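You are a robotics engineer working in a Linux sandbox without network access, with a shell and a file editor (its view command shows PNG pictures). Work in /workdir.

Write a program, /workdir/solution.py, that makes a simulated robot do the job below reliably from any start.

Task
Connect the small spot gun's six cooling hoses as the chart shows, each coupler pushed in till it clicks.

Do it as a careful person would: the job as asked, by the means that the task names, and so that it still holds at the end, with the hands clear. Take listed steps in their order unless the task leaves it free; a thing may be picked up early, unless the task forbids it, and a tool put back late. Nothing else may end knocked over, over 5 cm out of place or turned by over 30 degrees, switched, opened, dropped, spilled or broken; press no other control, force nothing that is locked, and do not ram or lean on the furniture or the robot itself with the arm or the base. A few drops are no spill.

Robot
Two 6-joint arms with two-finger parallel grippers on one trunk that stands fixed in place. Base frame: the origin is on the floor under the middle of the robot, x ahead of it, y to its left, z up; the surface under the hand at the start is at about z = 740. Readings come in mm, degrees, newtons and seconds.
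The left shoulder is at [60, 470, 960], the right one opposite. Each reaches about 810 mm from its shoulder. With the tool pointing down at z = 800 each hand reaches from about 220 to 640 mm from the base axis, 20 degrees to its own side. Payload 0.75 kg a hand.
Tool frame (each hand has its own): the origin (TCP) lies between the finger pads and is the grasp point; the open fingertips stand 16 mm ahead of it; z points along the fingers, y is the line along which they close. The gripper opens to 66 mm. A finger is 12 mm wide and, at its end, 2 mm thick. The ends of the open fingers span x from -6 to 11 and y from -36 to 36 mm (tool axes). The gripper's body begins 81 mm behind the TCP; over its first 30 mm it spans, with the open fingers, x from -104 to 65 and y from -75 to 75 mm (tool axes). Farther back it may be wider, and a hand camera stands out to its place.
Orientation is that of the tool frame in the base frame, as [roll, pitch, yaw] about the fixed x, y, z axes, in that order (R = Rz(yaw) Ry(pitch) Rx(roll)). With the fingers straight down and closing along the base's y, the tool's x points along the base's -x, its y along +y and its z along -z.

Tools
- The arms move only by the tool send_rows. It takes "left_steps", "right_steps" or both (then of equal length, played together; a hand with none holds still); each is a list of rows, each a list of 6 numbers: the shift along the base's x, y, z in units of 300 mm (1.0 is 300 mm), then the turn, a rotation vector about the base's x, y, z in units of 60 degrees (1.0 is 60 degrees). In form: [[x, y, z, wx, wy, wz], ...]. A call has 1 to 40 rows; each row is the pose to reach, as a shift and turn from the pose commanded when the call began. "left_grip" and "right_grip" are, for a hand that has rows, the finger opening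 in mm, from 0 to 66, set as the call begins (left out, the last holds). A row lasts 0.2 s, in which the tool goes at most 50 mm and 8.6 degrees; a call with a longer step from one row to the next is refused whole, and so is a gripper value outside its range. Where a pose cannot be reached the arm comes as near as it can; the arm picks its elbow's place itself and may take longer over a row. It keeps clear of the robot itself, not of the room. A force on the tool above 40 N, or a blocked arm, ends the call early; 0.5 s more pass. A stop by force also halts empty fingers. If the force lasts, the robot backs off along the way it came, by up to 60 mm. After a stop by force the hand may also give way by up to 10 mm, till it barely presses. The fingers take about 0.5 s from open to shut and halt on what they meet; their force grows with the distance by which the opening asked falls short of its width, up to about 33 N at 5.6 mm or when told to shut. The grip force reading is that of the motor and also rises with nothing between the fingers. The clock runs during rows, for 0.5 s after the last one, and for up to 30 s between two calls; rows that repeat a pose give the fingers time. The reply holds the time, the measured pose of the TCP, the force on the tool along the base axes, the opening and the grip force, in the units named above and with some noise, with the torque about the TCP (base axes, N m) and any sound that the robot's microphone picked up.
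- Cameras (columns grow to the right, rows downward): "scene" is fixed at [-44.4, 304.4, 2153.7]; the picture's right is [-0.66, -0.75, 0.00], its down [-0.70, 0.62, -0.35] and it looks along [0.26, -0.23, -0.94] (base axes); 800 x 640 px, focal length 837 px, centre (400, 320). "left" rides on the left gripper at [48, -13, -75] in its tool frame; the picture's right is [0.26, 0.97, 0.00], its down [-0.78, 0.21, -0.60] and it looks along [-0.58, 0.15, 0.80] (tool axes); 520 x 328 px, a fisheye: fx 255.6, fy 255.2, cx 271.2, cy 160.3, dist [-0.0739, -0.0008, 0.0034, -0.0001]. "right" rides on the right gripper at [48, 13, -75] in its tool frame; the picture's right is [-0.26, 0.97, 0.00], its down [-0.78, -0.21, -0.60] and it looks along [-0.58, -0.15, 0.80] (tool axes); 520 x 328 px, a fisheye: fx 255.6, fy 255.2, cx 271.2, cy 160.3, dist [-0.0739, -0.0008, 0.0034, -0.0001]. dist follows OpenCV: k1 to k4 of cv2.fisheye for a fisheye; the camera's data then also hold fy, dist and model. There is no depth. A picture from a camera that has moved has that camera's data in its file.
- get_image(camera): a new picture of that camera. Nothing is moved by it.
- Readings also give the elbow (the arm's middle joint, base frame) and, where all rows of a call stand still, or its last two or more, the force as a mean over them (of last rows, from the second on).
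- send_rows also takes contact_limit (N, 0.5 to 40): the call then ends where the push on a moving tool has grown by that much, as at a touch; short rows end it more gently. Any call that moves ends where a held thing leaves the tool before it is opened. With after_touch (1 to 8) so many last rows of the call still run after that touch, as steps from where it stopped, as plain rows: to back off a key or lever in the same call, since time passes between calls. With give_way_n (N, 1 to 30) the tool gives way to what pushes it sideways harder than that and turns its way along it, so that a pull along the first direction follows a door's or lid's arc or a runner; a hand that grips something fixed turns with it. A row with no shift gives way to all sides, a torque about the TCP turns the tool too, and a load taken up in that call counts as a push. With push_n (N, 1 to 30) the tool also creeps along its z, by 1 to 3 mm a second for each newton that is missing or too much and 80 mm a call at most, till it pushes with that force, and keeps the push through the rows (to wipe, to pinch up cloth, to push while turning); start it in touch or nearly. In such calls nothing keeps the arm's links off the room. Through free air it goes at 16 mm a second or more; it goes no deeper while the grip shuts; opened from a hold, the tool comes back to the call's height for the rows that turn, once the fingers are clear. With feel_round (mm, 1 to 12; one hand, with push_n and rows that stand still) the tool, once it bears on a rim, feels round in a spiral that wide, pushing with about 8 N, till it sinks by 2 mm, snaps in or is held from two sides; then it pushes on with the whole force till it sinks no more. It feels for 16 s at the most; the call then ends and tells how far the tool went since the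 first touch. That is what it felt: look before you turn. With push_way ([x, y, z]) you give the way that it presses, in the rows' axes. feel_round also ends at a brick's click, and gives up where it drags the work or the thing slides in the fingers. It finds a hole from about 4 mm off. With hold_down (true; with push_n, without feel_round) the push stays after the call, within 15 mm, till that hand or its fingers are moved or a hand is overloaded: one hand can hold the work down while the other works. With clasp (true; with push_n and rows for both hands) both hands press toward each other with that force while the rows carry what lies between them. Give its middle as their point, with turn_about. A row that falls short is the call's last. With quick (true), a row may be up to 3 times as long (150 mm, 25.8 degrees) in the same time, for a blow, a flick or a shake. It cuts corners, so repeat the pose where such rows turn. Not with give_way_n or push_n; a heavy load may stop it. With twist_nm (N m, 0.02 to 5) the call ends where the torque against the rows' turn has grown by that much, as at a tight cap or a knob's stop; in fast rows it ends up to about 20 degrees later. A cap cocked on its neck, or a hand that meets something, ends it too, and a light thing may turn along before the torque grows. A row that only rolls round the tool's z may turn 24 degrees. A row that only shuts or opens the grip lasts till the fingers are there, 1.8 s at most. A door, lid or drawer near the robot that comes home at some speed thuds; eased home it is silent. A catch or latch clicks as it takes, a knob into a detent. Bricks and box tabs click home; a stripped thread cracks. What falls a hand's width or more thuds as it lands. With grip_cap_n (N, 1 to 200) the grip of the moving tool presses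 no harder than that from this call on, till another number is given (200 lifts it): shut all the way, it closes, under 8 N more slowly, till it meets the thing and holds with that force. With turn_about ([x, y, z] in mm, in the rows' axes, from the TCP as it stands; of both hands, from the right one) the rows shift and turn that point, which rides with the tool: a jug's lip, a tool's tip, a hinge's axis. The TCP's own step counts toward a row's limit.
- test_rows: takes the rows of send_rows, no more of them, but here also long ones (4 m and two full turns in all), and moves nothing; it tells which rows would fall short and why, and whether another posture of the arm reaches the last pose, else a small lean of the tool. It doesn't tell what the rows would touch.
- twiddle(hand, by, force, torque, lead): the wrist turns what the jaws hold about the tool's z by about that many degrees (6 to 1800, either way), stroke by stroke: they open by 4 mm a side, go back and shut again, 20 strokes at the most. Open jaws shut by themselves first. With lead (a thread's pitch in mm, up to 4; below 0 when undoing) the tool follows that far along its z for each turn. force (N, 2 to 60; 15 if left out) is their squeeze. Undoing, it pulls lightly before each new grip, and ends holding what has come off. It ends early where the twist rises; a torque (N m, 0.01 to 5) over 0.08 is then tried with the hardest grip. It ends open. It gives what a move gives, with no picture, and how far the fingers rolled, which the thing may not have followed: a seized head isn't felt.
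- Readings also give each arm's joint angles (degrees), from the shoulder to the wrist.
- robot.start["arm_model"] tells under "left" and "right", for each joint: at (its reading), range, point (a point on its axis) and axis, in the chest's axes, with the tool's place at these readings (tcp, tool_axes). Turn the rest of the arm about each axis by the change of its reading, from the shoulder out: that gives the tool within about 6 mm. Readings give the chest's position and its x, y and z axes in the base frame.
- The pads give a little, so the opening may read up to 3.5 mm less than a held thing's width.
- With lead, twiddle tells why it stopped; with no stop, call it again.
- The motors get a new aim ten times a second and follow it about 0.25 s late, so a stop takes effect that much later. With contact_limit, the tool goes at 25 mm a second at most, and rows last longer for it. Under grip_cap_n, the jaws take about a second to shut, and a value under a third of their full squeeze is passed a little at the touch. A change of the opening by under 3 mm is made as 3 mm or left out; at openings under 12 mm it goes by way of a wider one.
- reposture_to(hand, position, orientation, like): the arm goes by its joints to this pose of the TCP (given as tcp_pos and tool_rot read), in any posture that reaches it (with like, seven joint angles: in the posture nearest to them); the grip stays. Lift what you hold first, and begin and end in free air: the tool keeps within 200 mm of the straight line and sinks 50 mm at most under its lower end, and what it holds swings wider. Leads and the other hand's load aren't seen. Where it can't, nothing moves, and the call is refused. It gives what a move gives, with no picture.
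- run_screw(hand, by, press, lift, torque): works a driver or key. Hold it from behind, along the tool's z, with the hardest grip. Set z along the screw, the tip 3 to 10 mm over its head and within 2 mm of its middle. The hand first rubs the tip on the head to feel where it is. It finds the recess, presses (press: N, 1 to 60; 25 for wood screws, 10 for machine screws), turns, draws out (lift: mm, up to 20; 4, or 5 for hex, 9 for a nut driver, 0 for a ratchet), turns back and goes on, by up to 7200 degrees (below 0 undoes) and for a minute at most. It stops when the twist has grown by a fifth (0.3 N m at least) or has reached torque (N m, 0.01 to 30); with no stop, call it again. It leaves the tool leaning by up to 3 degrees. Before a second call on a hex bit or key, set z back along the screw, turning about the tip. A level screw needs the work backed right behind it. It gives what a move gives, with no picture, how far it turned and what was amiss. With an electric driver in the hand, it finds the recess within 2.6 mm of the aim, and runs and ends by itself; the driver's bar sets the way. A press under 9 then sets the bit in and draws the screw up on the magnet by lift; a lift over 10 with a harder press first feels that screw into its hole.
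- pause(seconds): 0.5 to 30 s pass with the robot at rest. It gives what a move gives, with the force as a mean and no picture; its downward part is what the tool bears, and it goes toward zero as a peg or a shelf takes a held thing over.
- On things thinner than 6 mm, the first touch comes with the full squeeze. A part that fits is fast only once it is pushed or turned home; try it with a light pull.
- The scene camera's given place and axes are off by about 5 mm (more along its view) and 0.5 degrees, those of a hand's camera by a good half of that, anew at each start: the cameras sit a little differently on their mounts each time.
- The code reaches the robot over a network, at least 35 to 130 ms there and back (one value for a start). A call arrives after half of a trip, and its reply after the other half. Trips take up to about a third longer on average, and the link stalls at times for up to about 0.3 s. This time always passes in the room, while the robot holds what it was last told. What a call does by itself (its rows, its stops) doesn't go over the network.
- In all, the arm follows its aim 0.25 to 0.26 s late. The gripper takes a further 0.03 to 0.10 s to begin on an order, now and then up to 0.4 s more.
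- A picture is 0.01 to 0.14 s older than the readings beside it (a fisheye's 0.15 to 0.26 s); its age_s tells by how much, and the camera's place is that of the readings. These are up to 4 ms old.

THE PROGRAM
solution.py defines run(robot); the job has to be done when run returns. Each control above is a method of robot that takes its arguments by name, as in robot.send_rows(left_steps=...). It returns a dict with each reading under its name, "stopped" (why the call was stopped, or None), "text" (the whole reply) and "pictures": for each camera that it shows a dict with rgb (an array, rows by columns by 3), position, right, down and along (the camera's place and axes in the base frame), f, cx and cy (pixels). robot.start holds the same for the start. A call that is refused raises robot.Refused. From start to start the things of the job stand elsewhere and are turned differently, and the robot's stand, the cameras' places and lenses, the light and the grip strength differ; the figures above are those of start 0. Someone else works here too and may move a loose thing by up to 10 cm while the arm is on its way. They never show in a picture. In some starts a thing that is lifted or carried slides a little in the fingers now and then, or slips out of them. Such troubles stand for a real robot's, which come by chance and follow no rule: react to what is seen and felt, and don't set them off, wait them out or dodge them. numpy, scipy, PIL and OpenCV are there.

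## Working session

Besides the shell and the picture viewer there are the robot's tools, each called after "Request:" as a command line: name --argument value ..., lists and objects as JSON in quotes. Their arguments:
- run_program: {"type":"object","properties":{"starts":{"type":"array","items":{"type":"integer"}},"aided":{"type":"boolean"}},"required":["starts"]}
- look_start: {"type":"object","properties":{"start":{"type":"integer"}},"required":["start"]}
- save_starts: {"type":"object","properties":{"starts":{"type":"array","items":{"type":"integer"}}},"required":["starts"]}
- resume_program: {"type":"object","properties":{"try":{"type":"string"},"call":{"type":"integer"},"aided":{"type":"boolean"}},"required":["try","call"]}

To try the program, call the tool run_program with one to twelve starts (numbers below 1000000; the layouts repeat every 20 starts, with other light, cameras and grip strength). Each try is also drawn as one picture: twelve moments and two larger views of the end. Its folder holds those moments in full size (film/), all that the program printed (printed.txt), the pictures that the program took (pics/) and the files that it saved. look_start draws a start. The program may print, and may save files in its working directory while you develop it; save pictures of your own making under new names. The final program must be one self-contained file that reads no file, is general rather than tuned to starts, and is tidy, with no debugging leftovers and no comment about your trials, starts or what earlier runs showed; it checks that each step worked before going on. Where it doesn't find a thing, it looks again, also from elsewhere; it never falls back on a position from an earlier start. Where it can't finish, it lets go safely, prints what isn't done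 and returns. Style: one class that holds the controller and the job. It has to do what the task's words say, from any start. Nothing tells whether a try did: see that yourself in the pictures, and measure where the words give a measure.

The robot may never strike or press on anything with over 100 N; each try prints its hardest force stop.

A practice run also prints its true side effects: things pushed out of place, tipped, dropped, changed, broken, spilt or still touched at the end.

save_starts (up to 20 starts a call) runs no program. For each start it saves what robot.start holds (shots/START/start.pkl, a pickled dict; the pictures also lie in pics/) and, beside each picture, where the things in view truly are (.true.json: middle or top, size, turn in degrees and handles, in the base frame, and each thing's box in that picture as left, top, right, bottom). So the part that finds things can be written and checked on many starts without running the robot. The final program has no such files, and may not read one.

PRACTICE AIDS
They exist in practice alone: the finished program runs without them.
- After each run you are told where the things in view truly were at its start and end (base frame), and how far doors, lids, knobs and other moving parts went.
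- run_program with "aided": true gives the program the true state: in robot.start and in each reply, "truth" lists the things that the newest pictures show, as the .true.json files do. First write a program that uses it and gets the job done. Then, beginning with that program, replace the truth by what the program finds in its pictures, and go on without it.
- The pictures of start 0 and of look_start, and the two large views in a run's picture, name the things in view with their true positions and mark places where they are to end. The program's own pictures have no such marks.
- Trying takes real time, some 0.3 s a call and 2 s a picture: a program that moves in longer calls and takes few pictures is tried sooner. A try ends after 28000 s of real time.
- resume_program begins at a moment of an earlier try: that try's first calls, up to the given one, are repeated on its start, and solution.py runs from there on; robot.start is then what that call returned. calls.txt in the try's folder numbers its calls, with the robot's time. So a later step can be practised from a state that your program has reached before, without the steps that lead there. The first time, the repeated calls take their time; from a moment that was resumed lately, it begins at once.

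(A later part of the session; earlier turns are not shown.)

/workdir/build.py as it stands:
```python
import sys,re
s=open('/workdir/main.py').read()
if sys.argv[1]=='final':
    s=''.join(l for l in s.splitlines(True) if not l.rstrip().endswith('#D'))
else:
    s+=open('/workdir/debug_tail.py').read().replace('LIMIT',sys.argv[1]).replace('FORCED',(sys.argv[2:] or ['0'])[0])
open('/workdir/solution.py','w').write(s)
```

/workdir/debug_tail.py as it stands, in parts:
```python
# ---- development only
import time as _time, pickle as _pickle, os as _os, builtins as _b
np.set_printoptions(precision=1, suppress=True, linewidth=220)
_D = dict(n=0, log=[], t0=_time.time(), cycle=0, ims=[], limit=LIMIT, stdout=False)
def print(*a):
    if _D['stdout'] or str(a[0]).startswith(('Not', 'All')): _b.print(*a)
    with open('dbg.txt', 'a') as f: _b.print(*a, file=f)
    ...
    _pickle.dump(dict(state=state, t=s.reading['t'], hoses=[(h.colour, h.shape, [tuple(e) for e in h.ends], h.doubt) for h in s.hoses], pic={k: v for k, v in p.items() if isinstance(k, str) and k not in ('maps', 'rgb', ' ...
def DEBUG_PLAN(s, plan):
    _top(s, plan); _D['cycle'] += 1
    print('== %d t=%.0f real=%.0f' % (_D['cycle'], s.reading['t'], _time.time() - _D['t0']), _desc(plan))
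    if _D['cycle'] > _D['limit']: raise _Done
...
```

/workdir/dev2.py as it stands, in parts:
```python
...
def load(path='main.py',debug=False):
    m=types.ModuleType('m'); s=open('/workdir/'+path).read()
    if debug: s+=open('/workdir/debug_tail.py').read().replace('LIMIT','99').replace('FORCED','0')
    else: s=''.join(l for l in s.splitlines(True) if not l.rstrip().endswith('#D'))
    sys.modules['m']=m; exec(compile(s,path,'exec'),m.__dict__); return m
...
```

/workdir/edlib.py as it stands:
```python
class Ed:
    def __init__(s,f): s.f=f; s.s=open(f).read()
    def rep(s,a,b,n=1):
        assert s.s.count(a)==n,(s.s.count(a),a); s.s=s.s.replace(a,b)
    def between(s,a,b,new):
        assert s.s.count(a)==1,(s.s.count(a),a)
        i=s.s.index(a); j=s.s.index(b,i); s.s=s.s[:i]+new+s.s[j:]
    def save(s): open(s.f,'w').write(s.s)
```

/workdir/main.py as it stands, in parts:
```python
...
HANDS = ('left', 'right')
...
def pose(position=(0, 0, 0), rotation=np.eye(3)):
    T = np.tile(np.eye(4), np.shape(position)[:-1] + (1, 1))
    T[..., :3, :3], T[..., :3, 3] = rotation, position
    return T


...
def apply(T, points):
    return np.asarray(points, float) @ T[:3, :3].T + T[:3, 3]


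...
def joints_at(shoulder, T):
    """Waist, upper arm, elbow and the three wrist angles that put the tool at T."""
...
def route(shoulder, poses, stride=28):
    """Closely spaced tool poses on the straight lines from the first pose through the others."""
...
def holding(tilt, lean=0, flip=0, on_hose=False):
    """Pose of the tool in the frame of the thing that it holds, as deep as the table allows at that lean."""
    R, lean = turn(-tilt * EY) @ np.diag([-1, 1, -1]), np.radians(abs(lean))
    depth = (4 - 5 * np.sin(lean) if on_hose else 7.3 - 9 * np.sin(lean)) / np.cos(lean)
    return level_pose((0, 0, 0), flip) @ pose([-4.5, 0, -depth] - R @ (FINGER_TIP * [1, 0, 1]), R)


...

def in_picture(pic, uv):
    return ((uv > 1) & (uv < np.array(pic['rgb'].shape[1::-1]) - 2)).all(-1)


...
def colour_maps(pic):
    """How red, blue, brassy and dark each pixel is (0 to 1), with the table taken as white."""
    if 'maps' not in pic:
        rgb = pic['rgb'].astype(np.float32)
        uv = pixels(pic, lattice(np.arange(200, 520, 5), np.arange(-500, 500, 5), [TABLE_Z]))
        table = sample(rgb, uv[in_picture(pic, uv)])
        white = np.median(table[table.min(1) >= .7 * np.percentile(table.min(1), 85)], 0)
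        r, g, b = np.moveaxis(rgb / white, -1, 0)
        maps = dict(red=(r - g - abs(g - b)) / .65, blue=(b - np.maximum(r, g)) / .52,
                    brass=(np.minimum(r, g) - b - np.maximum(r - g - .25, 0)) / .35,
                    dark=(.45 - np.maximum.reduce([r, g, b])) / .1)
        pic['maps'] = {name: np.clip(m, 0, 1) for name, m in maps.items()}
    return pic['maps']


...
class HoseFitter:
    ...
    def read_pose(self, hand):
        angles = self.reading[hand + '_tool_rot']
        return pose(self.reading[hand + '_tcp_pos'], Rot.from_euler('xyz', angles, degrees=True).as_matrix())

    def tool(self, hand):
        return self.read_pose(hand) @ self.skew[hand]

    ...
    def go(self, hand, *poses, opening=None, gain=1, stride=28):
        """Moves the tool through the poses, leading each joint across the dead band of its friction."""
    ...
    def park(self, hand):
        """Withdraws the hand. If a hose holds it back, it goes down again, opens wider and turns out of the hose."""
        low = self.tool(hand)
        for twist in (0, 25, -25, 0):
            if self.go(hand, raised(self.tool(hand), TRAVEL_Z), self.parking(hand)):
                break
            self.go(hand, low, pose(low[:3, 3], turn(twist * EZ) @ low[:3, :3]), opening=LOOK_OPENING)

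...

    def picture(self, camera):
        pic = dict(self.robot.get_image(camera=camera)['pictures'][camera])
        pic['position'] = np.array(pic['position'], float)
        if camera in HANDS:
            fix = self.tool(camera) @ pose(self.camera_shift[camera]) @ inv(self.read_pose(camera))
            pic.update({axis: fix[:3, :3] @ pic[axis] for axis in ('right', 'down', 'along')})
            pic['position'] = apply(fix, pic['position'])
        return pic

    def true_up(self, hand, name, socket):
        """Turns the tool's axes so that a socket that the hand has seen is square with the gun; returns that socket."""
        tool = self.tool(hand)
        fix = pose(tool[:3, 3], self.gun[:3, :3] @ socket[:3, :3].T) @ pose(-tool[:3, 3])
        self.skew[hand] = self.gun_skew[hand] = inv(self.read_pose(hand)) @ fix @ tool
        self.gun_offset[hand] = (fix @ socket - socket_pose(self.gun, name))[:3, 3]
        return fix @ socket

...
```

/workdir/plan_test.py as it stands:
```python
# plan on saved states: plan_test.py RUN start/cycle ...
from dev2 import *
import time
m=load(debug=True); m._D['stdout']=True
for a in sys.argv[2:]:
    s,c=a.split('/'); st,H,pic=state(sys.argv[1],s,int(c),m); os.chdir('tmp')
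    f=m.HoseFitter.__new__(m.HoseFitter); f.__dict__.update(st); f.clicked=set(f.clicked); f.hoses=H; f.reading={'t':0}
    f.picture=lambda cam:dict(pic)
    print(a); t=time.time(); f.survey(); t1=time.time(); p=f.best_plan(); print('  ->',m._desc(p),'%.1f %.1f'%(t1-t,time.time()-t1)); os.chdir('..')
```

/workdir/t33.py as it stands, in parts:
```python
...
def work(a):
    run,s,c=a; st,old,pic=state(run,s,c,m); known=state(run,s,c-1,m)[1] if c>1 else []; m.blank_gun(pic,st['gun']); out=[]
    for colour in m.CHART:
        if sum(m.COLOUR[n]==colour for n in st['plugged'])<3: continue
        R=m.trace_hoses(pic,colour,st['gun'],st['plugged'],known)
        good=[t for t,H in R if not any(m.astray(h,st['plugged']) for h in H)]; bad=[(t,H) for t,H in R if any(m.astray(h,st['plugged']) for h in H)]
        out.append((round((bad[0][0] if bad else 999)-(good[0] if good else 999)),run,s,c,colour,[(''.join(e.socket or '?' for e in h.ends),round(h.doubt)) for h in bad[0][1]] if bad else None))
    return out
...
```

View /workdir/start0/pics/000_scene.png

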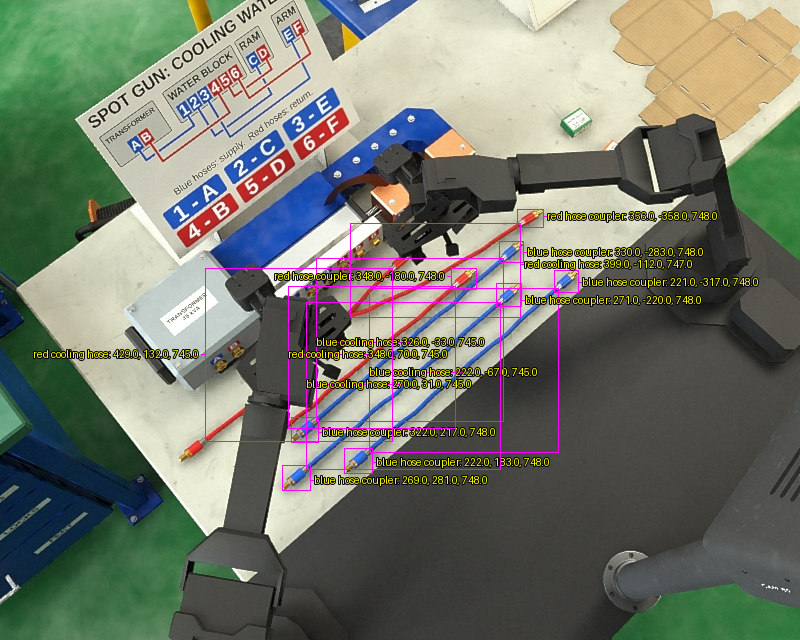

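View /workdir/start0/pics/000_left.png

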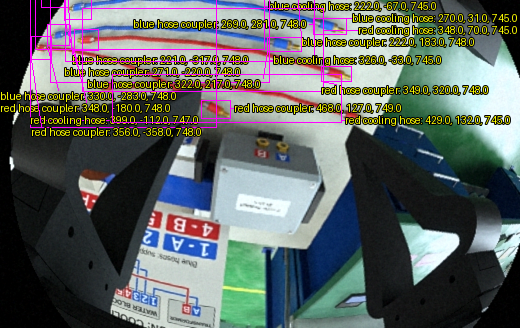

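```bash
cd /workdir && python3 - <<'EOF'
from edlib import Ed
e=Ed('main.py')
e.rep('''def in_picture(pic, uv):''','''def carried(pic, T):
    """The picture with its camera's place and axes moved by T."""
    axes = {axis: T[:3, :3] @ pic[axis] for axis in ('right', 'down', 'along')}
    return dict(pic, position=apply(T, pic['position']), maps=None, **axes)


def in_picture(pic, uv):''')
e.rep("    if 'maps' not in pic:\n","    if not pic['maps']:\n")
e.between('''    def picture(self, camera):''','''    def true_up(''','''    def picture(self, camera):
        pic = self.robot.get_image(camera=camera)['pictures'][camera]
        if camera not in HANDS:
            return carried(pic, pose())
        return carried(pic, self.tool(camera) @ pose(self.camera_shift[camera]) @ inv(self.read_pose(camera)))

    def overview(self, camera):
        """A picture of the table and the gun, by the scene camera or from a hand that is held high."""
        if camera not in HANDS:
            return self.picture(camera)
        self.go(camera, pose(self.shoulder[camera] * [1, .35, 1] + [90, 0, 190]) @ holding(24), opening=66)
        pic = self.picture(camera)
        self.park(camera)
        return pic

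''')
e.save()
d=Ed('debug_tail.py')
d.rep('''def DEBUG_PLAN(s, plan):
''','''def _lookouts(s):
    for hand in HANDS:
        s.skew[hand] = s.gun_skew[hand]; p = s.overview(hand)
        _pickle.dump(dict(pic=p, gun=s.gun, gun_offset=s.gun_offset, plugged=list(s.plugged), hoses=[(h.colour, h.shape, [tuple(e) for e in h.ends], h.doubt) for h in s.hoses]), open('look%02d_%s.pkl' % (_D['cycle'] + 1, hand), 'wb'))
def DEBUG_PLAN(s, plan):
    if _D['cycle'] in LOOKS: _lookouts(s)
''')
d.rep("import time as _time","LOOKS = (0, 5, 11)\nimport time as _time")
d.save()
EOF
python3 - <<'EOF'
import sys; sys.path.insert(0,'/workdir')
from dev2 import *
m=load(); np.set_printoptions(precision=1,suppress=True)
sh=np.array([60,470,960.])
T=m.pose(sh*[1,.35,1]+[90,0,190])@m.holding(24); print(T[:3,3],m.joints_at(sh,T),m.apply(T,[48,-13,-75]))
P=m.pose(sh * [1, 1.15, 1] + [140, 0, 90], np.diag([-1, 1, -1]))
print(m.joints_at(sh,m.route(sh,[P,T])))
EOF
grep -n "'maps'" *.py | head
```

```text
[ 145.2  164.5 1163.8] [-89.3  86.9  71.2  24.8 104.  -82.8] [  70.8  151.5 1212.8]
[[ 19.2 121.4 114.4  -0.5  95.5  19.1]
 [  9.5 124.3 114.3  -0.5  96.8   9.4]
 [ -2.4 126.2 113.6   0.2  97.7  -2.4]
 [-16.1 126.8 112.5   1.8  98.2 -15.8]
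 [-30.3 126.2 110.9   4.1  98.4 -29.4]
 [-43.3 124.4 108.9   6.6  98.4 -41.9]
 [-54.2 121.6 106.4   9.2  98.5 -52.4]
 [-62.9 118.1 103.5  11.5  98.6 -60.6]
 [-69.7 114.2 100.1  13.7  98.8 -67. ]
 [-75.  110.1  96.4  15.6  99.1 -71.9]
 [-79.2 105.7  92.3  17.5  99.5 -75.6]
 [-82.5 101.2  87.7  19.3 100.3 -78.5]
 [-85.2  96.6  82.7  21.1 101.2 -80.6]
 [-87.4  91.8  77.3  22.9 102.5 -82. ]
 [-89.3  86.9  71.2  24.8 104.  -82.8]]
debug_tail.py:67:    _pickle.dump(dict(state=state, t=s.reading['t'], hoses=[(h.colour, h.shape, [tuple(e) for e in h.ends], h.doubt) for h in s.hoses], pic={k: v for k, v in p.items() if isinstance(k, str) and k not in ('maps', 'rgb', 'dbg')}, png=cv2.imencode('.png', p['rgb'])[1]), open('state%02d.pkl' % (_D['cycle'] + 1), 'wb'))
main.py:339:    if not pic['maps']:
main.py:348:        pic['maps'] = {name: np.clip(m, 0, 1) for name, m in maps.items()}
main.py:349:    return pic['maps']
main_023.py:329:    if 'maps' not in pic:
main_023.py:338:        pic['maps'] = {name: np.clip(m, 0, 1) for name, m in maps.items()}
main_023.py:339:    return pic['maps']
main_v1.py:206:    if 'maps' not in pic:
main_v1.py:215:        pic['maps'] = {name: np.clip(m, 0, 1) for name, m in maps.items()}
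main_v1.py:216:    return pic['maps']
```

```bash
cd /workdir && sed -i "s/    if not pic\['maps'\]:/    if not pic.get('maps'):/" main.py && python3 build.py 45 1 && python3 plan_test.py 023 14/20 15/20 13/2 2>&1 | cut -c1-250
```

```text
14/20
  blue [-145, -25, -10, 16] [['E', '3', 6], ['A', '1', 8], ['2', 'C', 8]]
  red [-82, -36, -27, -15] [['D', '5', 12], ['B', '6', 20], ['4', 'F', 22]]
    option -300 [ 471. -100.] 22 left red (475,210) yaw -1 end tilt 20 lean 0 -> B~ (340,201) yaw 70
    option -300 [475. 210.] 29 right red (471,-100) yaw -1 end tilt 20 lean 0 -> 6~ (376,-129) yaw -70
    option -300 [ 468. -330.] 34 right red (472,-28) yaw -1 end tilt 20 lean 8 -> 4~ (376,-99) yaw 70
    option -300 [472. -28.] 23 right red (468,-330) yaw -1 end tilt 20 lean 0 -> F~ (333,-309) yaw -70
  -> -278 left red (475,210) yaw -1 end tilt 20 lean 0 -> B~ (340,201) yaw 70 3.0 0.0
15/20
  blue [-52, 81, 86, 88] [['E', '3', 19], ['2', 'C', 22], ['A', ((-10, 155), 0.0), 40]]
  red [-95, -28, -23, -23] [['B', '4', 17], ['D', '5', 24], ['F', '6', 27]]
    option -100 plug_plans none
    option -80 [-10. 155.] 119 left blue (208,207) yaw -165 hose tilt 20 lean 0 -> ~ (365,309) yaw -121
    option 30 unplug_plans none
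  -> 39 left blue (208,207) yaw -165 hose tilt 20 lean 0 -> ~ (365,309) yaw -121 2.7 0.7
13/2
  blue [-70, -54, -53, -52] [[((271, 349), 0.84), ((300, -146), 0.81), 5], [((366, -270), 0.86), ((346, 228), 0.77), 7], [((262, -248), 0.84), ((306, 246), 0.79), 7]]
  red [-81, -63, -62, -62] [['F', ((470, 132), 0.91), 7], [((519, 396), 0.95), ((408, -90), 0.8), 5], [((514, -50), 0.87), ((466, 446), 0.9), 9]]
    option -100 [470. 132.] 12 left red (470,132) yaw 67 end tilt 28 lean -10 -> 6 -24
  -> -88 left red (470,132) yaw 67 end tilt 28 lean -10 -> 6 -24 3.6 0.0
```

```bash
cd /workdir && python3 - <<'EOF'
from t33 import *
for c in (19,20): print(work(('023','14',c)))
EOF
```

```text
[(126, '023', '14', 19, 'blue', [('A1', 8), ('CE', 28), ('23', 37)]), (51, '023', '14', 19, 'red', [('4B', 22), ('F?', 10), ('6D', 18)])]
[(120, '023', '14', 20, 'blue', [('A1', 8), ('CE', 30), ('23', 40)]), (20, '023', '14', 20, 'red', [('4B', 36), ('F5', 15), ('6D', 16)])]
```

Request:
run_program --starts '[20,21,22,23,24,25,26,27,28,29,30,31]'

```text
start 20: the program ran to its end; ended at 976 s after 552 calls; force stops 21, the hardest at 40 N; side effects: none; picture: runs/024_start20/film.png
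truly, at the start (base frame, mm): blue cooling hose middle [222.0, -67.0, 745.0]; blue hose coupler middle [222.0, 183.0, 748.0], turned 0.0 degrees; blue hose coupler middle [221.0, -317.0, 748.0], turned 0.0 degrees; blue cooling hose middle [270.0, 31.0, 745.0]; blue hose coupler middle [269.0, 281.0, 748.0], turned 0.0 degrees; blue hose coupler middle [271.0, -220.0, 748.0], turned 0.0 degrees; blue cooling hose middle [326.0, -33.0, 745.0]; blue hose coupler middle [322.0, 217.0, 748.0], turned 1.0 degrees; blue hose coupler middle [330.0, -283.0, 748.0], turned 1.0 degrees; red cooling hose middle [348.0, 70.0, 745.0]; red hose coupler middle [349.0, 320.0, 748.0], turned 0.0 degrees; red hose coupler middle [348.0, -180.0, 748.0], turned 0.0 degrees; red cooling hose middle [399.0, -112.0, 747.0]; red hose coupler middle [468.0, 127.0, 749.0], turned -110.0 degrees; red hose coupler middle [356.0, -358.0, 748.0], turned -7.0 degrees; red cooling hose middle [429.0, 132.0, 745.0]
truly, at the end (base frame, mm): blue cooling hose middle [346.0, 169.0, 779.0]; blue hose coupler middle [472.0, 256.0, 802.0], turned -88.0 degrees; blue hose coupler middle [472.0, 90.0, 802.0], turned -90.0 degrees; blue cooling hose middle [365.0, -147.0, 787.0]; blue hose coupler middle [471.0, 18.0, 802.0], turned -87.0 degrees; blue hose coupler middle [471.0, -285.0, 802.0], turned -153.0 degrees; blue cooling hose middle [370.0, -95.0, 788.0]; blue hose coupler middle [472.0, 54.0, 802.0], turned -67.0 degrees; blue hose coupler middle [472.0, -156.0, 802.0], turned -91.0 degrees; red cooling hose middle [372.0, -167.0, 774.0]; red hose coupler middle [472.0, -90.0, 802.0], turned 89.0 degrees; red hose coupler middle [472.0, -321.0, 802.0], turned 91.0 degrees; red cooling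 hose middle [346.0, -130.0, 784.0]; red hose coupler middle [471.0, -54.0, 802.0], turned -40.0 degrees; red hose coupler middle [472.0, -191.0, 801.0], turned -93.0 degrees; red cooling hose middle [374.0, 55.0, 784.0]
All six hoses are connected.

start 21: the program ran to its end; ended at 883 s after 570 calls; force stops 35, the hardest at 40 N; side effects: none; picture: runs/024_start21/film.png
truly, at the start (base frame, mm): blue cooling hose middle [221.0, -20.0, 745.0]; blue hose coupler middle [229.0, 230.0, 748.0], turned -2.0 degrees; blue hose coupler middle [213.0, -270.0, 748.0], turned -2.0 degrees; blue cooling hose middle [287.0, 53.0, 745.0]; blue hose coupler middle [293.0, 303.0, 748.0], turned -1.0 degrees; blue hose coupler middle [282.0, -197.0, 748.0], turned -1.0 degrees; blue cooling hose middle [302.0, -81.0, 745.0]; blue hose coupler middle [316.0, 168.0, 748.0], turned -3.0 degrees; blue hose coupler middle [288.0, -331.0, 748.0], turned -3.0 degrees; red cooling hose middle [356.0, 68.0, 745.0]; red hose coupler middle [356.0, 318.0, 748.0], turned 0.0 degrees; red hose coupler middle [356.0, -182.0, 748.0], turned 0.0 degrees; red cooling hose middle [398.0, -69.0, 745.0]; red hose coupler middle [388.0, 180.0, 748.0], turned 3.0 degrees; red hose coupler middle [409.0, -319.0, 748.0], turned 3.0 degrees; red cooling hose middle [468.0, 144.0, 745.0]
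truly, at the end (base frame, mm): blue cooling hose middle [348.0, 174.0, 773.0]; blue hose coupler middle [472.0, 256.0, 802.0], turned -88.0 degrees; blue hose coupler middle [472.0, 90.0, 802.0], turned -89.0 degrees; blue cooling hose middle [362.0, -134.0, 787.0]; blue hose coupler middle [471.0, 18.0, 802.0], turned -86.0 degrees; blue hose coupler middle [472.0, -285.0, 802.0], turned -91.0 degrees; blue cooling hose middle [350.0, -50.0, 777.0]; blue hose coupler middle [472.0, 54.0, 802.0], turned 6.0 degrees; blue hose coupler middle [472.0, -155.0, 802.0], turned -92.0 degrees; red cooling hose middle [386.0, 53.0, 774.0]; red hose coupler middle [472.0, 219.0, 802.0], turned -88.0 degrees; red hose coupler middle [472.0, -19.0, 802.0], turned 79.0 degrees; red cooling hose middle [363.0, -175.0, 773.0]; red hose coupler middle [471.0, -89.0, 802.0], turned 12.0 degrees; red hose coupler middle [471.0, -321.0, 802.0], turned 90.0 degrees; red cooling hose middle [349.0, -143.0, 773.0]
All six hoses are connected.

start 22: the program ran to its end; ended at 1056 s after 576 calls; force stops 18, the hardest at 53 N; side effects: gh red hose a is still touched; picture: runs/024_start22/film.png
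truly, at the start (base frame, mm): blue cooling hose middle [262.0, -101.0, 745.0]; blue hose coupler middle [249.0, 149.0, 748.0], turned 3.0 degrees; blue hose coupler middle [275.0, -351.0, 748.0], turned 3.0 degrees; blue cooling hose middle [305.0, 81.0, 745.0]; blue hose coupler middle [336.0, 329.0, 748.0], turned -7.0 degrees; blue hose coupler middle [278.0, -167.0, 748.0], turned -7.0 degrees; blue cooling hose middle [312.0, -88.0, 747.0]; blue hose coupler middle [275.0, 159.0, 749.0], turned -74.0 degrees; blue hose coupler middle [328.0, -337.0, 748.0], turned 5.0 degrees; red cooling hose middle [384.0, 109.0, 745.0]; red hose coupler middle [446.0, 351.0, 748.0], turned -17.0 degrees; red hose coupler middle [335.0, -136.0, 748.0], turned -12.0 degrees; red cooling hose middle [470.0, -122.0, 745.0]; red hose coupler middle [467.0, 128.0, 748.0], turned 1.0 degrees; red cooling hose middle [427.0, -91.0, 745.0]; red hose coupler middle [450.0, 157.0, 748.0], turned -12.0 degrees
truly, at the end (base frame, mm): blue cooling hose middle [371.0, -204.0, 785.0]; blue hose coupler middle [472.0, -32.0, 802.0], turned -90.0 degrees; blue hose coupler middle [471.0, -335.0, 802.0], turned -151.0 degrees; blue cooling hose middle [347.0, 120.0, 773.0]; blue hose coupler middle [472.0, 206.0, 802.0], turned -90.0 degrees; blue hose coupler middle [471.0, 40.0, 802.0], turned 90.0 degrees; blue cooling hose middle [350.0, -99.0, 773.0]; blue hose coupler middle [471.0, 4.0, 802.0], turned 90.0 degrees; blue hose coupler middle [471.0, -205.0, 801.0], turned 90.0 degrees; red cooling hose middle [177.0, -156.0, 507.0]; red hose coupler middle [179.0, -165.0, 757.0], turned 154.0 degrees; red hose coupler middle [183.0, -160.0, 259.0], turned -33.0 degrees; red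 cooling hose middle [364.0, -236.0, 774.0]; red hose coupler middle [471.0, -140.0, 803.0], turned 91.0 degrees; red hose coupler middle [472.0, -371.0, 801.0], turned 93.0 degrees; red cooling hose middle [358.0, 45.0, 769.0]
cycle limit

start 23: the program ran to its end; ended at 906 s after 544 calls; force stops 15, the hardest at 40 N; side effects: none; picture: runs/024_start23/film.png
truly, at the start (base frame, mm): blue cooling hose middle [217.0, -77.0, 745.0]; blue hose coupler middle [219.0, 173.0, 748.0], turned 0.0 degrees; blue hose coupler middle [216.0, -327.0, 748.0], turned 0.0 degrees; blue cooling hose middle [314.0, 142.0, 745.0]; blue hose coupler middle [359.0, 387.0, 748.0], turned -10.0 degrees; blue hose coupler middle [268.0, -104.0, 748.0], turned -10.0 degrees; blue cooling hose middle [423.0, -110.0, 748.0]; blue hose coupler middle [479.0, 133.0, 748.0], turned 170.0 degrees; blue hose coupler middle [381.0, -355.0, 748.0], turned -5.0 degrees; red cooling hose middle [443.0, 140.0, 745.0]; red hose coupler middle [454.0, 390.0, 748.0], turned -2.0 degrees; red hose coupler middle [453.0, -109.0, 748.0], turned 14.0 degrees; red cooling hose middle [346.0, -44.0, 745.0]; red hose coupler middle [366.0, 206.0, 748.0], turned -4.0 degrees; red hose coupler middle [326.0, -293.0, 748.0], turned -4.0 degrees; red cooling hose middle [401.0, 22.0, 747.0]
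truly, at the end (base frame, mm): blue cooling hose middle [347.0, -49.0, 793.0]; blue hose coupler middle [472.0, 54.0, 802.0], turned -91.0 degrees; blue hose coupler middle [472.0, -155.0, 802.0], turned -90.0 degrees; blue cooling hose middle [381.0, 107.0, 794.0]; blue hose coupler middle [471.0, 255.0, 802.0], turned -87.0 degrees; blue hose coupler middle [472.0, 89.0, 802.0], turned 178.0 degrees; blue cooling hose middle [367.0, -138.0, 773.0]; blue hose coupler middle [471.0, 18.0, 802.0], turned 86.0 degrees; blue hose coupler middle [472.0, -285.0, 802.0], turned -90.0 degrees; red cooling hose middle [366.0, -175.0, 775.0]; red hose coupler middle [470.0, -89.0, 802.0], turned 93.0 degrees; red hose coupler middle [472.0, -321.0, 802.0], turned 91.0 degrees; red cooling hose middle [356.0, -83.0, 783.0]; red hose coupler middle [472.0, -54.0, 802.0], turned -93.0 degrees; red hose coupler middle [472.0, -191.0, 802.0], turned -90.0 degrees; red cooling hose middle [375.0, 58.0, 782.0]
All six hoses are connected.

start 24: the program ran to its end; ended at 883 s after 550 calls; force stops 21, the hardest at 40 N; side effects: none; picture: runs/024_start24/film.png
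truly, at the start (base frame, mm): blue cooling hose middle [238.0, -33.0, 745.0]; blue hose coupler middle [213.0, 216.0, 748.0], turned 6.0 degrees; blue hose coupler middle [263.0, -282.0, 748.0], turned 6.0 degrees; blue cooling hose middle [255.0, 111.0, 745.0]; blue hose coupler middle [232.0, 360.0, 748.0], turned 5.0 degrees; blue hose coupler middle [277.0, -139.0, 748.0], turned 5.0 degrees; blue cooling hose middle [351.0, -161.0, 745.0]; blue hose coupler middle [302.0, 84.0, 748.0], turned 8.0 degrees; blue hose coupler middle [404.0, -405.0, 748.0], turned 7.0 degrees; red cooling hose middle [372.0, -71.0, 747.0]; red hose coupler middle [431.0, 171.0, 748.0], turned -11.0 degrees; red hose coupler middle [301.0, -310.0, 749.0], turned 168.0 degrees; red cooling hose middle [352.0, 31.0, 748.0]; red hose coupler middle [314.0, 278.0, 748.0], turned 7.0 degrees; red hose coupler middle [400.0, -214.0, 749.0], turned -75.0 degrees; red cooling hose middle [464.0, 138.0, 745.0]
truly, at the end (base frame, mm): blue cooling hose middle [348.0, 173.0, 773.0]; blue hose coupler middle [472.0, 256.0, 802.0], turned -89.0 degrees; blue hose coupler middle [472.0, 90.0, 802.0], turned -89.0 degrees; blue cooling hose middle [362.0, -135.0, 790.0]; blue hose coupler middle [472.0, 18.0, 802.0], turned -89.0 degrees; blue hose coupler middle [472.0, -285.0, 802.0], turned -94.0 degrees; blue cooling hose middle [350.0, -59.0, 776.0]; blue hose coupler middle [472.0, 54.0, 802.0], turned -78.0 degrees; blue hose coupler middle [472.0, -155.0, 802.0], turned -91.0 degrees; red cooling hose middle [352.0, -99.0, 777.0]; red hose coupler middle [472.0, -54.0, 802.0], turned -91.0 degrees; red hose coupler middle [472.0, -192.0, 802.0], turned -88.0 degrees; red cooling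 hose middle [369.0, 65.0, 776.0]; red hose coupler middle [472.0, 220.0, 802.0], turned -88.0 degrees; red hose coupler middle [471.0, -19.0, 802.0], turned -99.0 degrees; red cooling hose middle [370.0, -165.0, 780.0]
All six hoses are connected.

start 25: the program ran to its end; ended at 1741 s after 886 calls; force stops 32, the hardest at 58 N; side effects: none; picture: runs/024_start25/film.png
truly, at the start (base frame, mm): blue cooling hose middle [310.0, -26.0, 749.0]; blue hose coupler middle [389.0, 205.0, 749.0], turned 154.0 degrees; blue hose coupler middle [296.0, -273.0, 748.0], turned 0.0 degrees; blue cooling hose middle [296.0, 171.0, 745.0]; blue hose coupler middle [272.0, 420.0, 748.0], turned 1.0 degrees; blue hose coupler middle [323.0, -77.0, 748.0], turned 3.0 degrees; blue cooling hose middle [351.0, -13.0, 745.0]; blue hose coupler middle [357.0, 237.0, 748.0], turned 6.0 degrees; blue hose coupler middle [347.0, -263.0, 748.0], turned 1.0 degrees; red cooling hose middle [406.0, 184.0, 745.0]; red hose coupler middle [420.0, 434.0, 748.0], turned -2.0 degrees; red hose coupler middle [392.0, -65.0, 748.0], turned -3.0 degrees; red cooling hose middle [471.0, -109.0, 745.0]; red hose coupler middle [486.0, 140.0, 748.0], turned 15.0 degrees; red hose coupler middle [427.0, -355.0, 748.0], turned -12.0 degrees; red cooling hose middle [436.0, -113.0, 747.0]
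truly, at the end (base frame, mm): blue cooling hose middle [413.0, -86.0, 786.0]; blue hose coupler middle [522.0, 68.0, 802.0], turned 91.0 degrees; blue hose coupler middle [521.0, -235.0, 802.0], turned 90.0 degrees; blue cooling hose middle [398.0, 221.0, 771.0]; blue hose coupler middle [521.0, 306.0, 802.0], turned -88.0 degrees; blue hose coupler middle [522.0, 140.0, 802.0], turned -112.0 degrees; blue cooling hose middle [400.0, 0.0, 778.0]; blue hose coupler middle [522.0, 104.0, 802.0], turned 14.0 degrees; blue hose coupler middle [522.0, -105.0, 802.0], turned -92.0 degrees; red cooling hose middle [403.0, 166.0, 781.0]; red hose coupler middle [515.0, 268.0, 801.0], turned 4.0 degrees; red hose coupler middle [522.0, 32.0, 802.0], turned -92.0 degrees; red cooling hose middle [405.0, -144.0, 772.0]; red hose coupler middle [522.0, -40.0, 802.0], turned -86.0 degrees; red hose coupler middle [522.0, -271.0, 802.0], turned -150.0 degrees; red cooling hose middle [406.0, -106.0, 775.0]
All six hoses are connected.

start 26: the program ran to its end; ended at 1833 s after 974 calls; force stops 28, the hardest at 40 N; side effects: none; picture: runs/024_start26/film.png
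truly, at the start (base frame, mm): blue cooling hose middle [224.0, -25.0, 745.0]; blue hose coupler middle [206.0, 224.0, 748.0], turned 12.0 degrees; blue hose coupler middle [219.0, -274.0, 748.0], turned -1.0 degrees; blue cooling hose middle [254.0, 108.0, 745.0]; blue hose coupler middle [246.0, 358.0, 748.0], turned 7.0 degrees; blue hose coupler middle [255.0, -142.0, 748.0], turned 2.0 degrees; blue cooling hose middle [386.0, -68.0, 745.0]; blue hose coupler middle [455.0, 173.0, 748.0], turned -12.0 degrees; blue hose coupler middle [321.0, -309.0, 748.0], turned -10.0 degrees; red cooling hose middle [312.0, 45.0, 745.0]; red hose coupler middle [292.0, 294.0, 748.0], turned 4.0 degrees; red hose coupler middle [331.0, -204.0, 748.0], turned -179.0 degrees; red cooling hose middle [365.0, -61.0, 748.0]; red hose coupler middle [314.0, 183.0, 748.0], turned 21.0 degrees; red hose coupler middle [389.0, -309.0, 748.0], turned 2.0 degrees; red cooling hose middle [416.0, -24.0, 748.0]
truly, at the end (base frame, mm): blue cooling hose middle [348.0, 173.0, 773.0]; blue hose coupler middle [472.0, 256.0, 802.0], turned -89.0 degrees; blue hose coupler middle [472.0, 90.0, 802.0], turned -89.0 degrees; blue cooling hose middle [350.0, -57.0, 775.0]; blue hose coupler middle [472.0, 54.0, 802.0], turned -90.0 degrees; blue hose coupler middle [471.0, -155.0, 802.0], turned -93.0 degrees; blue cooling hose middle [365.0, -132.0, 779.0]; blue hose coupler middle [472.0, 18.0, 802.0], turned 88.0 degrees; blue hose coupler middle [472.0, -285.0, 802.0], turned 91.0 degrees; red cooling hose middle [318.0, -127.0, 766.0]; red hose coupler middle [372.0, 50.0, 749.0], turned 136.0 degrees; red hose coupler middle [472.0, -191.0, 802.0], turned 91.0 degrees; red cooling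 hose middle [357.0, -195.0, 770.0]; red hose coupler middle [471.0, -89.0, 802.0], turned -90.0 degrees; red hose coupler middle [472.0, -321.0, 802.0], turned -126.0 degrees; red cooling hose middle [396.0, 42.0, 785.0]
cycle limit

start 27: the program ran to its end; ended at 1957 s after 1037 calls; force stops 21, the hardest at 40 N; side effects: none; picture: runs/024_start27/film.png
truly, at the start (base frame, mm): blue cooling hose middle [244.0, -104.0, 745.0]; blue hose coupler middle [244.0, 146.0, 748.0], turned 0.0 degrees; blue hose coupler middle [245.0, -354.0, 748.0], turned 0.0 degrees; blue cooling hose middle [272.0, 108.0, 745.0]; blue hose coupler middle [277.0, 358.0, 748.0], turned -1.0 degrees; blue hose coupler middle [268.0, -142.0, 748.0], turned -1.0 degrees; blue cooling hose middle [301.0, -150.0, 745.0]; blue hose coupler middle [311.0, 100.0, 748.0], turned -1.0 degrees; blue hose coupler middle [292.0, -400.0, 748.0], turned -1.0 degrees; red cooling hose middle [468.0, 13.0, 745.0]; red hose coupler middle [475.0, 263.0, 748.0], turned 0.0 degrees; red hose coupler middle [458.0, -237.0, 748.0], turned -2.0 degrees; red cooling hose middle [505.0, -129.0, 747.0]; red hose coupler middle [487.0, 120.0, 748.0], turned 5.0 degrees; red hose coupler middle [522.0, -378.0, 749.0], turned -84.0 degrees; red cooling hose middle [371.0, 99.0, 745.0]
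truly, at the end (base frame, mm): blue cooling hose middle [369.0, -148.0, 784.0]; blue hose coupler middle [472.0, 18.0, 802.0], turned -88.0 degrees; blue hose coupler middle [472.0, -285.0, 802.0], turned -85.0 degrees; blue cooling hose middle [370.0, 116.0, 796.0]; blue hose coupler middle [472.0, 255.0, 802.0], turned -87.0 degrees; blue hose coupler middle [472.0, 89.0, 802.0], turned -168.0 degrees; blue cooling hose middle [352.0, -51.0, 770.0]; blue hose coupler middle [472.0, 54.0, 801.0], turned -90.0 degrees; blue hose coupler middle [472.0, -155.0, 801.0], turned -90.0 degrees; red cooling hose middle [419.0, -318.0, 750.0]; red hose coupler middle [443.0, -148.0, 749.0], turned -8.0 degrees; red hose coupler middle [237.0, -368.0, 750.0], turned -85.0 degrees; red cooling hose middle [356.0, 99.0, 770.0]; red hose coupler middle [472.0, 220.0, 802.0], turned -90.0 degrees; red hose coupler middle [472.0, -18.0, 802.0], turned -88.0 degrees; red cooling hose middle [360.0, -77.0, 784.0]
cycle limit

start 28: the program ran to its end; ended at 1207 s after 666 calls; force stops 17, the hardest at 40 N; side effects: none; picture: runs/024_start28/film.png
truly, at the start (base frame, mm): blue cooling hose middle [280.0, -22.0, 745.0]; blue hose coupler middle [278.0, 228.0, 748.0], turned 0.0 degrees; blue hose coupler middle [281.0, -272.0, 748.0], turned 0.0 degrees; blue cooling hose middle [321.0, 150.0, 745.0]; blue hose coupler middle [311.0, 400.0, 748.0], turned 2.0 degrees; blue hose coupler middle [331.0, -99.0, 748.0], turned 2.0 degrees; blue cooling hose middle [466.0, -14.0, 749.0]; blue hose coupler middle [491.0, 234.0, 750.0], turned 173.0 degrees; blue hose coupler middle [451.0, -263.0, 748.0], turned -3.0 degrees; red cooling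 hose middle [427.0, 209.0, 748.0]; red hose coupler middle [390.0, 455.0, 748.0], turned -1.0 degrees; red hose coupler middle [488.0, -33.0, 749.0], turned -163.0 degrees; red cooling hose middle [478.0, 129.0, 747.0]; red hose coupler middle [521.0, 375.0, 748.0], turned -4.0 degrees; red hose coupler middle [423.0, -115.0, 748.0], turned -9.0 degrees; red cooling hose middle [495.0, 150.0, 745.0]
truly, at the end (base frame, mm): blue cooling hose middle [396.0, 273.0, 777.0]; blue hose coupler middle [522.0, 356.0, 802.0], turned -68.0 degrees; blue hose coupler middle [522.0, 190.0, 802.0], turned -91.0 degrees; blue cooling hose middle [400.0, 48.0, 776.0]; blue hose coupler middle [522.0, 154.0, 802.0], turned -59.0 degrees; blue hose coupler middle [522.0, -55.0, 802.0], turned -91.0 degrees; blue cooling hose middle [416.0, -36.0, 774.0]; blue hose coupler middle [522.0, 118.0, 802.0], turned -89.0 degrees; blue hose coupler middle [522.0, -185.0, 801.0], turned -91.0 degrees; red cooling hose middle [324.0, 76.0, 750.0]; red hose coupler middle [343.0, 313.0, 749.0], turned 163.0 degrees; red hose coupler middle [418.0, -142.0, 750.0], turned 36.0 degrees; red cooling hose middle [405.0, -107.0, 772.0]; red hose coupler middle [522.0, 10.0, 802.0], turned -86.0 degrees; red hose coupler middle [522.0, -221.0, 802.0], turned -90.0 degrees; red cooling hose middle [406.0, 201.0, 770.0]
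cycle limit

start 29: the program ran to its end; ended at 1691 s after 987 calls; force stops 28, the hardest at 40 N; side effects: none; picture: runs/024_start29/film.png
truly, at the start (base frame, mm): blue cooling hose middle [251.0, -143.0, 745.0]; blue hose coupler middle [217.0, 105.0, 748.0], turned 8.0 degrees; blue hose coupler middle [285.0, -390.0, 748.0], turned 8.0 degrees; blue cooling hose middle [253.0, 56.0, 745.0]; blue hose coupler middle [234.0, 306.0, 748.0], turned 4.0 degrees; blue hose coupler middle [271.0, -193.0, 748.0], turned 4.0 degrees; blue cooling hose middle [454.0, -168.0, 751.0]; blue hose coupler middle [468.0, 78.0, 748.0], turned -4.0 degrees; blue hose coupler middle [394.0, -408.0, 748.0], turned 144.0 degrees; red cooling hose middle [300.0, 68.0, 745.0]; red hose coupler middle [272.0, 317.0, 748.0], turned 7.0 degrees; red hose coupler middle [328.0, -180.0, 748.0], turned 7.0 degrees; red cooling hose middle [411.0, -146.0, 748.0]; red hose coupler middle [365.0, 100.0, 748.0], turned 14.0 degrees; red hose coupler middle [460.0, -391.0, 749.0], turned -75.0 degrees; red cooling hose middle [441.0, 103.0, 745.0]
truly, at the end (base frame, mm): blue cooling hose middle [377.0, -77.0, 787.0]; blue hose coupler middle [472.0, 54.0, 802.0], turned -89.0 degrees; blue hose coupler middle [472.0, -155.0, 802.0], turned -92.0 degrees; blue cooling hose middle [349.0, 157.0, 780.0]; blue hose coupler middle [472.0, 256.0, 802.0], turned -86.0 degrees; blue hose coupler middle [472.0, 90.0, 802.0], turned -90.0 degrees; blue cooling hose middle [368.0, -140.0, 772.0]; blue hose coupler middle [472.0, 18.0, 801.0], turned -91.0 degrees; blue hose coupler middle [472.0, -285.0, 802.0], turned -90.0 degrees; red cooling hose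 middle [349.0, -138.0, 784.0]; red hose coupler middle [472.0, -54.0, 803.0], turned 87.0 degrees; red hose coupler middle [472.0, -191.0, 802.0], turned 91.0 degrees; red cooling hose middle [373.0, 59.0, 783.0]; red hose coupler middle [472.0, 219.0, 802.0], turned -1.0 degrees; red hose coupler middle [472.0, -19.0, 802.0], turned -91.0 degrees; red cooling hose middle [367.0, -173.0, 774.0]
All six hoses are connected.

start 30: the program ran to its end; ended at 1751 s after 942 calls; force stops 34, the hardest at 40 N; side effects: none; picture: runs/024_start30/film.png
truly, at the start (base frame, mm): blue cooling hose middle [250.0, -7.0, 745.0]; blue hose coupler middle [246.0, 243.0, 748.0], turned 1.0 degrees; blue hose coupler middle [254.0, -257.0, 748.0], turned 1.0 degrees; blue cooling hose middle [281.0, 139.0, 745.0]; blue hose coupler middle [305.0, 388.0, 748.0], turned -8.0 degrees; blue hose coupler middle [266.0, -110.0, 748.0], turned -6.0 degrees; blue cooling hose middle [403.0, -49.0, 751.0]; blue hose coupler middle [478.0, 186.0, 749.0], turned 160.0 degrees; blue hose coupler middle [393.0, -294.0, 748.0], turned 8.0 degrees; red cooling hose middle [370.0, 208.0, 745.0]; red hose coupler middle [366.0, 458.0, 748.0], turned -1.0 degrees; red hose coupler middle [405.0, -38.0, 748.0], turned 18.0 degrees; red cooling hose middle [477.0, -25.0, 745.0]; red hose coupler middle [453.0, 224.0, 748.0], turned 17.0 degrees; red hose coupler middle [500.0, -274.0, 748.0], turned 10.0 degrees; red cooling hose middle [435.0, 210.0, 745.0]
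truly, at the end (base frame, mm): blue cooling hose middle [348.0, 49.0, 783.0]; blue hose coupler middle [472.0, 154.0, 802.0], turned -84.0 degrees; blue hose coupler middle [472.0, -55.0, 802.0], turned -91.0 degrees; blue cooling hose middle [348.0, 274.0, 773.0]; blue hose coupler middle [472.0, 356.0, 802.0], turned -78.0 degrees; blue hose coupler middle [472.0, 190.0, 802.0], turned -89.0 degrees; blue cooling hose middle [365.0, -28.0, 775.0]; blue hose coupler middle [472.0, 118.0, 802.0], turned 90.0 degrees; blue hose coupler middle [471.0, -185.0, 802.0], turned 89.0 degrees; red cooling hose middle [370.0, 167.0, 771.0]; red hose coupler middle [472.0, 320.0, 802.0], turned -73.0 degrees; red hose coupler middle [472.0, 82.0, 802.0], turned -90.0 degrees; red cooling hose middle [373.0, -65.0, 777.0]; red hose coupler middle [470.0, 10.0, 802.0], turned -90.0 degrees; red hose coupler middle [472.0, -221.0, 802.0], turned -93.0 degrees; red cooling hose middle [360.0, -28.0, 781.0]
All six hoses are connected.

start 31: the program ran to its end; ended at 1153 s after 644 calls; force stops 38, the hardest at 53 N; side effects: none; picture: runs/024_start31/film.png
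truly, at the start (base frame, mm): blue cooling hose middle [286.0, -90.0, 745.0]; blue hose coupler middle [276.0, 159.0, 748.0], turned 2.0 degrees; blue hose coupler middle [295.0, -340.0, 748.0], turned 2.0 degrees; blue cooling hose middle [309.0, -3.0, 745.0]; blue hose coupler middle [307.0, 247.0, 748.0], turned 1.0 degrees; blue hose coupler middle [311.0, -253.0, 748.0], turned 1.0 degrees; blue cooling hose middle [360.0, -56.0, 745.0]; blue hose coupler middle [358.0, 194.0, 748.0], turned 0.0 degrees; blue hose coupler middle [361.0, -306.0, 748.0], turned 0.0 degrees; red cooling hose middle [397.0, 20.0, 745.0]; red hose coupler middle [418.0, 269.0, 748.0], turned -4.0 degrees; red hose coupler middle [376.0, -229.0, 748.0], turned -4.0 degrees; red cooling hose middle [480.0, -134.0, 745.0]; red hose coupler middle [525.0, 111.0, 748.0], turned -12.0 degrees; red hose coupler middle [418.0, -376.0, 748.0], turned -16.0 degrees; red cooling hose middle [488.0, -43.0, 748.0]
truly, at the end (base frame, mm): blue cooling hose middle [421.0, -191.0, 795.0]; blue hose coupler middle [521.0, -32.0, 802.0], turned -86.0 degrees; blue hose coupler middle [522.0, -335.0, 802.0], turned -102.0 degrees; blue cooling hose middle [398.0, 121.0, 773.0]; blue hose coupler middle [522.0, 206.0, 802.0], turned -90.0 degrees; blue hose coupler middle [522.0, 40.0, 802.0], turned -92.0 degrees; blue cooling hose middle [400.0, -100.0, 774.0]; blue hose coupler middle [522.0, 4.0, 802.0], turned -87.0 degrees; blue hose coupler middle [521.0, -205.0, 802.0], turned -90.0 degrees; red cooling hose middle [426.0, 11.0, 772.0]; red hose coupler middle [522.0, 169.0, 802.0], turned -71.0 degrees; red hose coupler middle [521.0, -69.0, 802.0], turned -89.0 degrees; red cooling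 hose middle [407.0, -194.0, 796.0]; red hose coupler middle [522.0, -104.0, 802.0], turned 89.0 degrees; red hose coupler middle [522.0, -241.0, 802.0], turned 91.0 degrees; red cooling hose middle [420.0, -221.0, 774.0]
All six hoses are connected.
```

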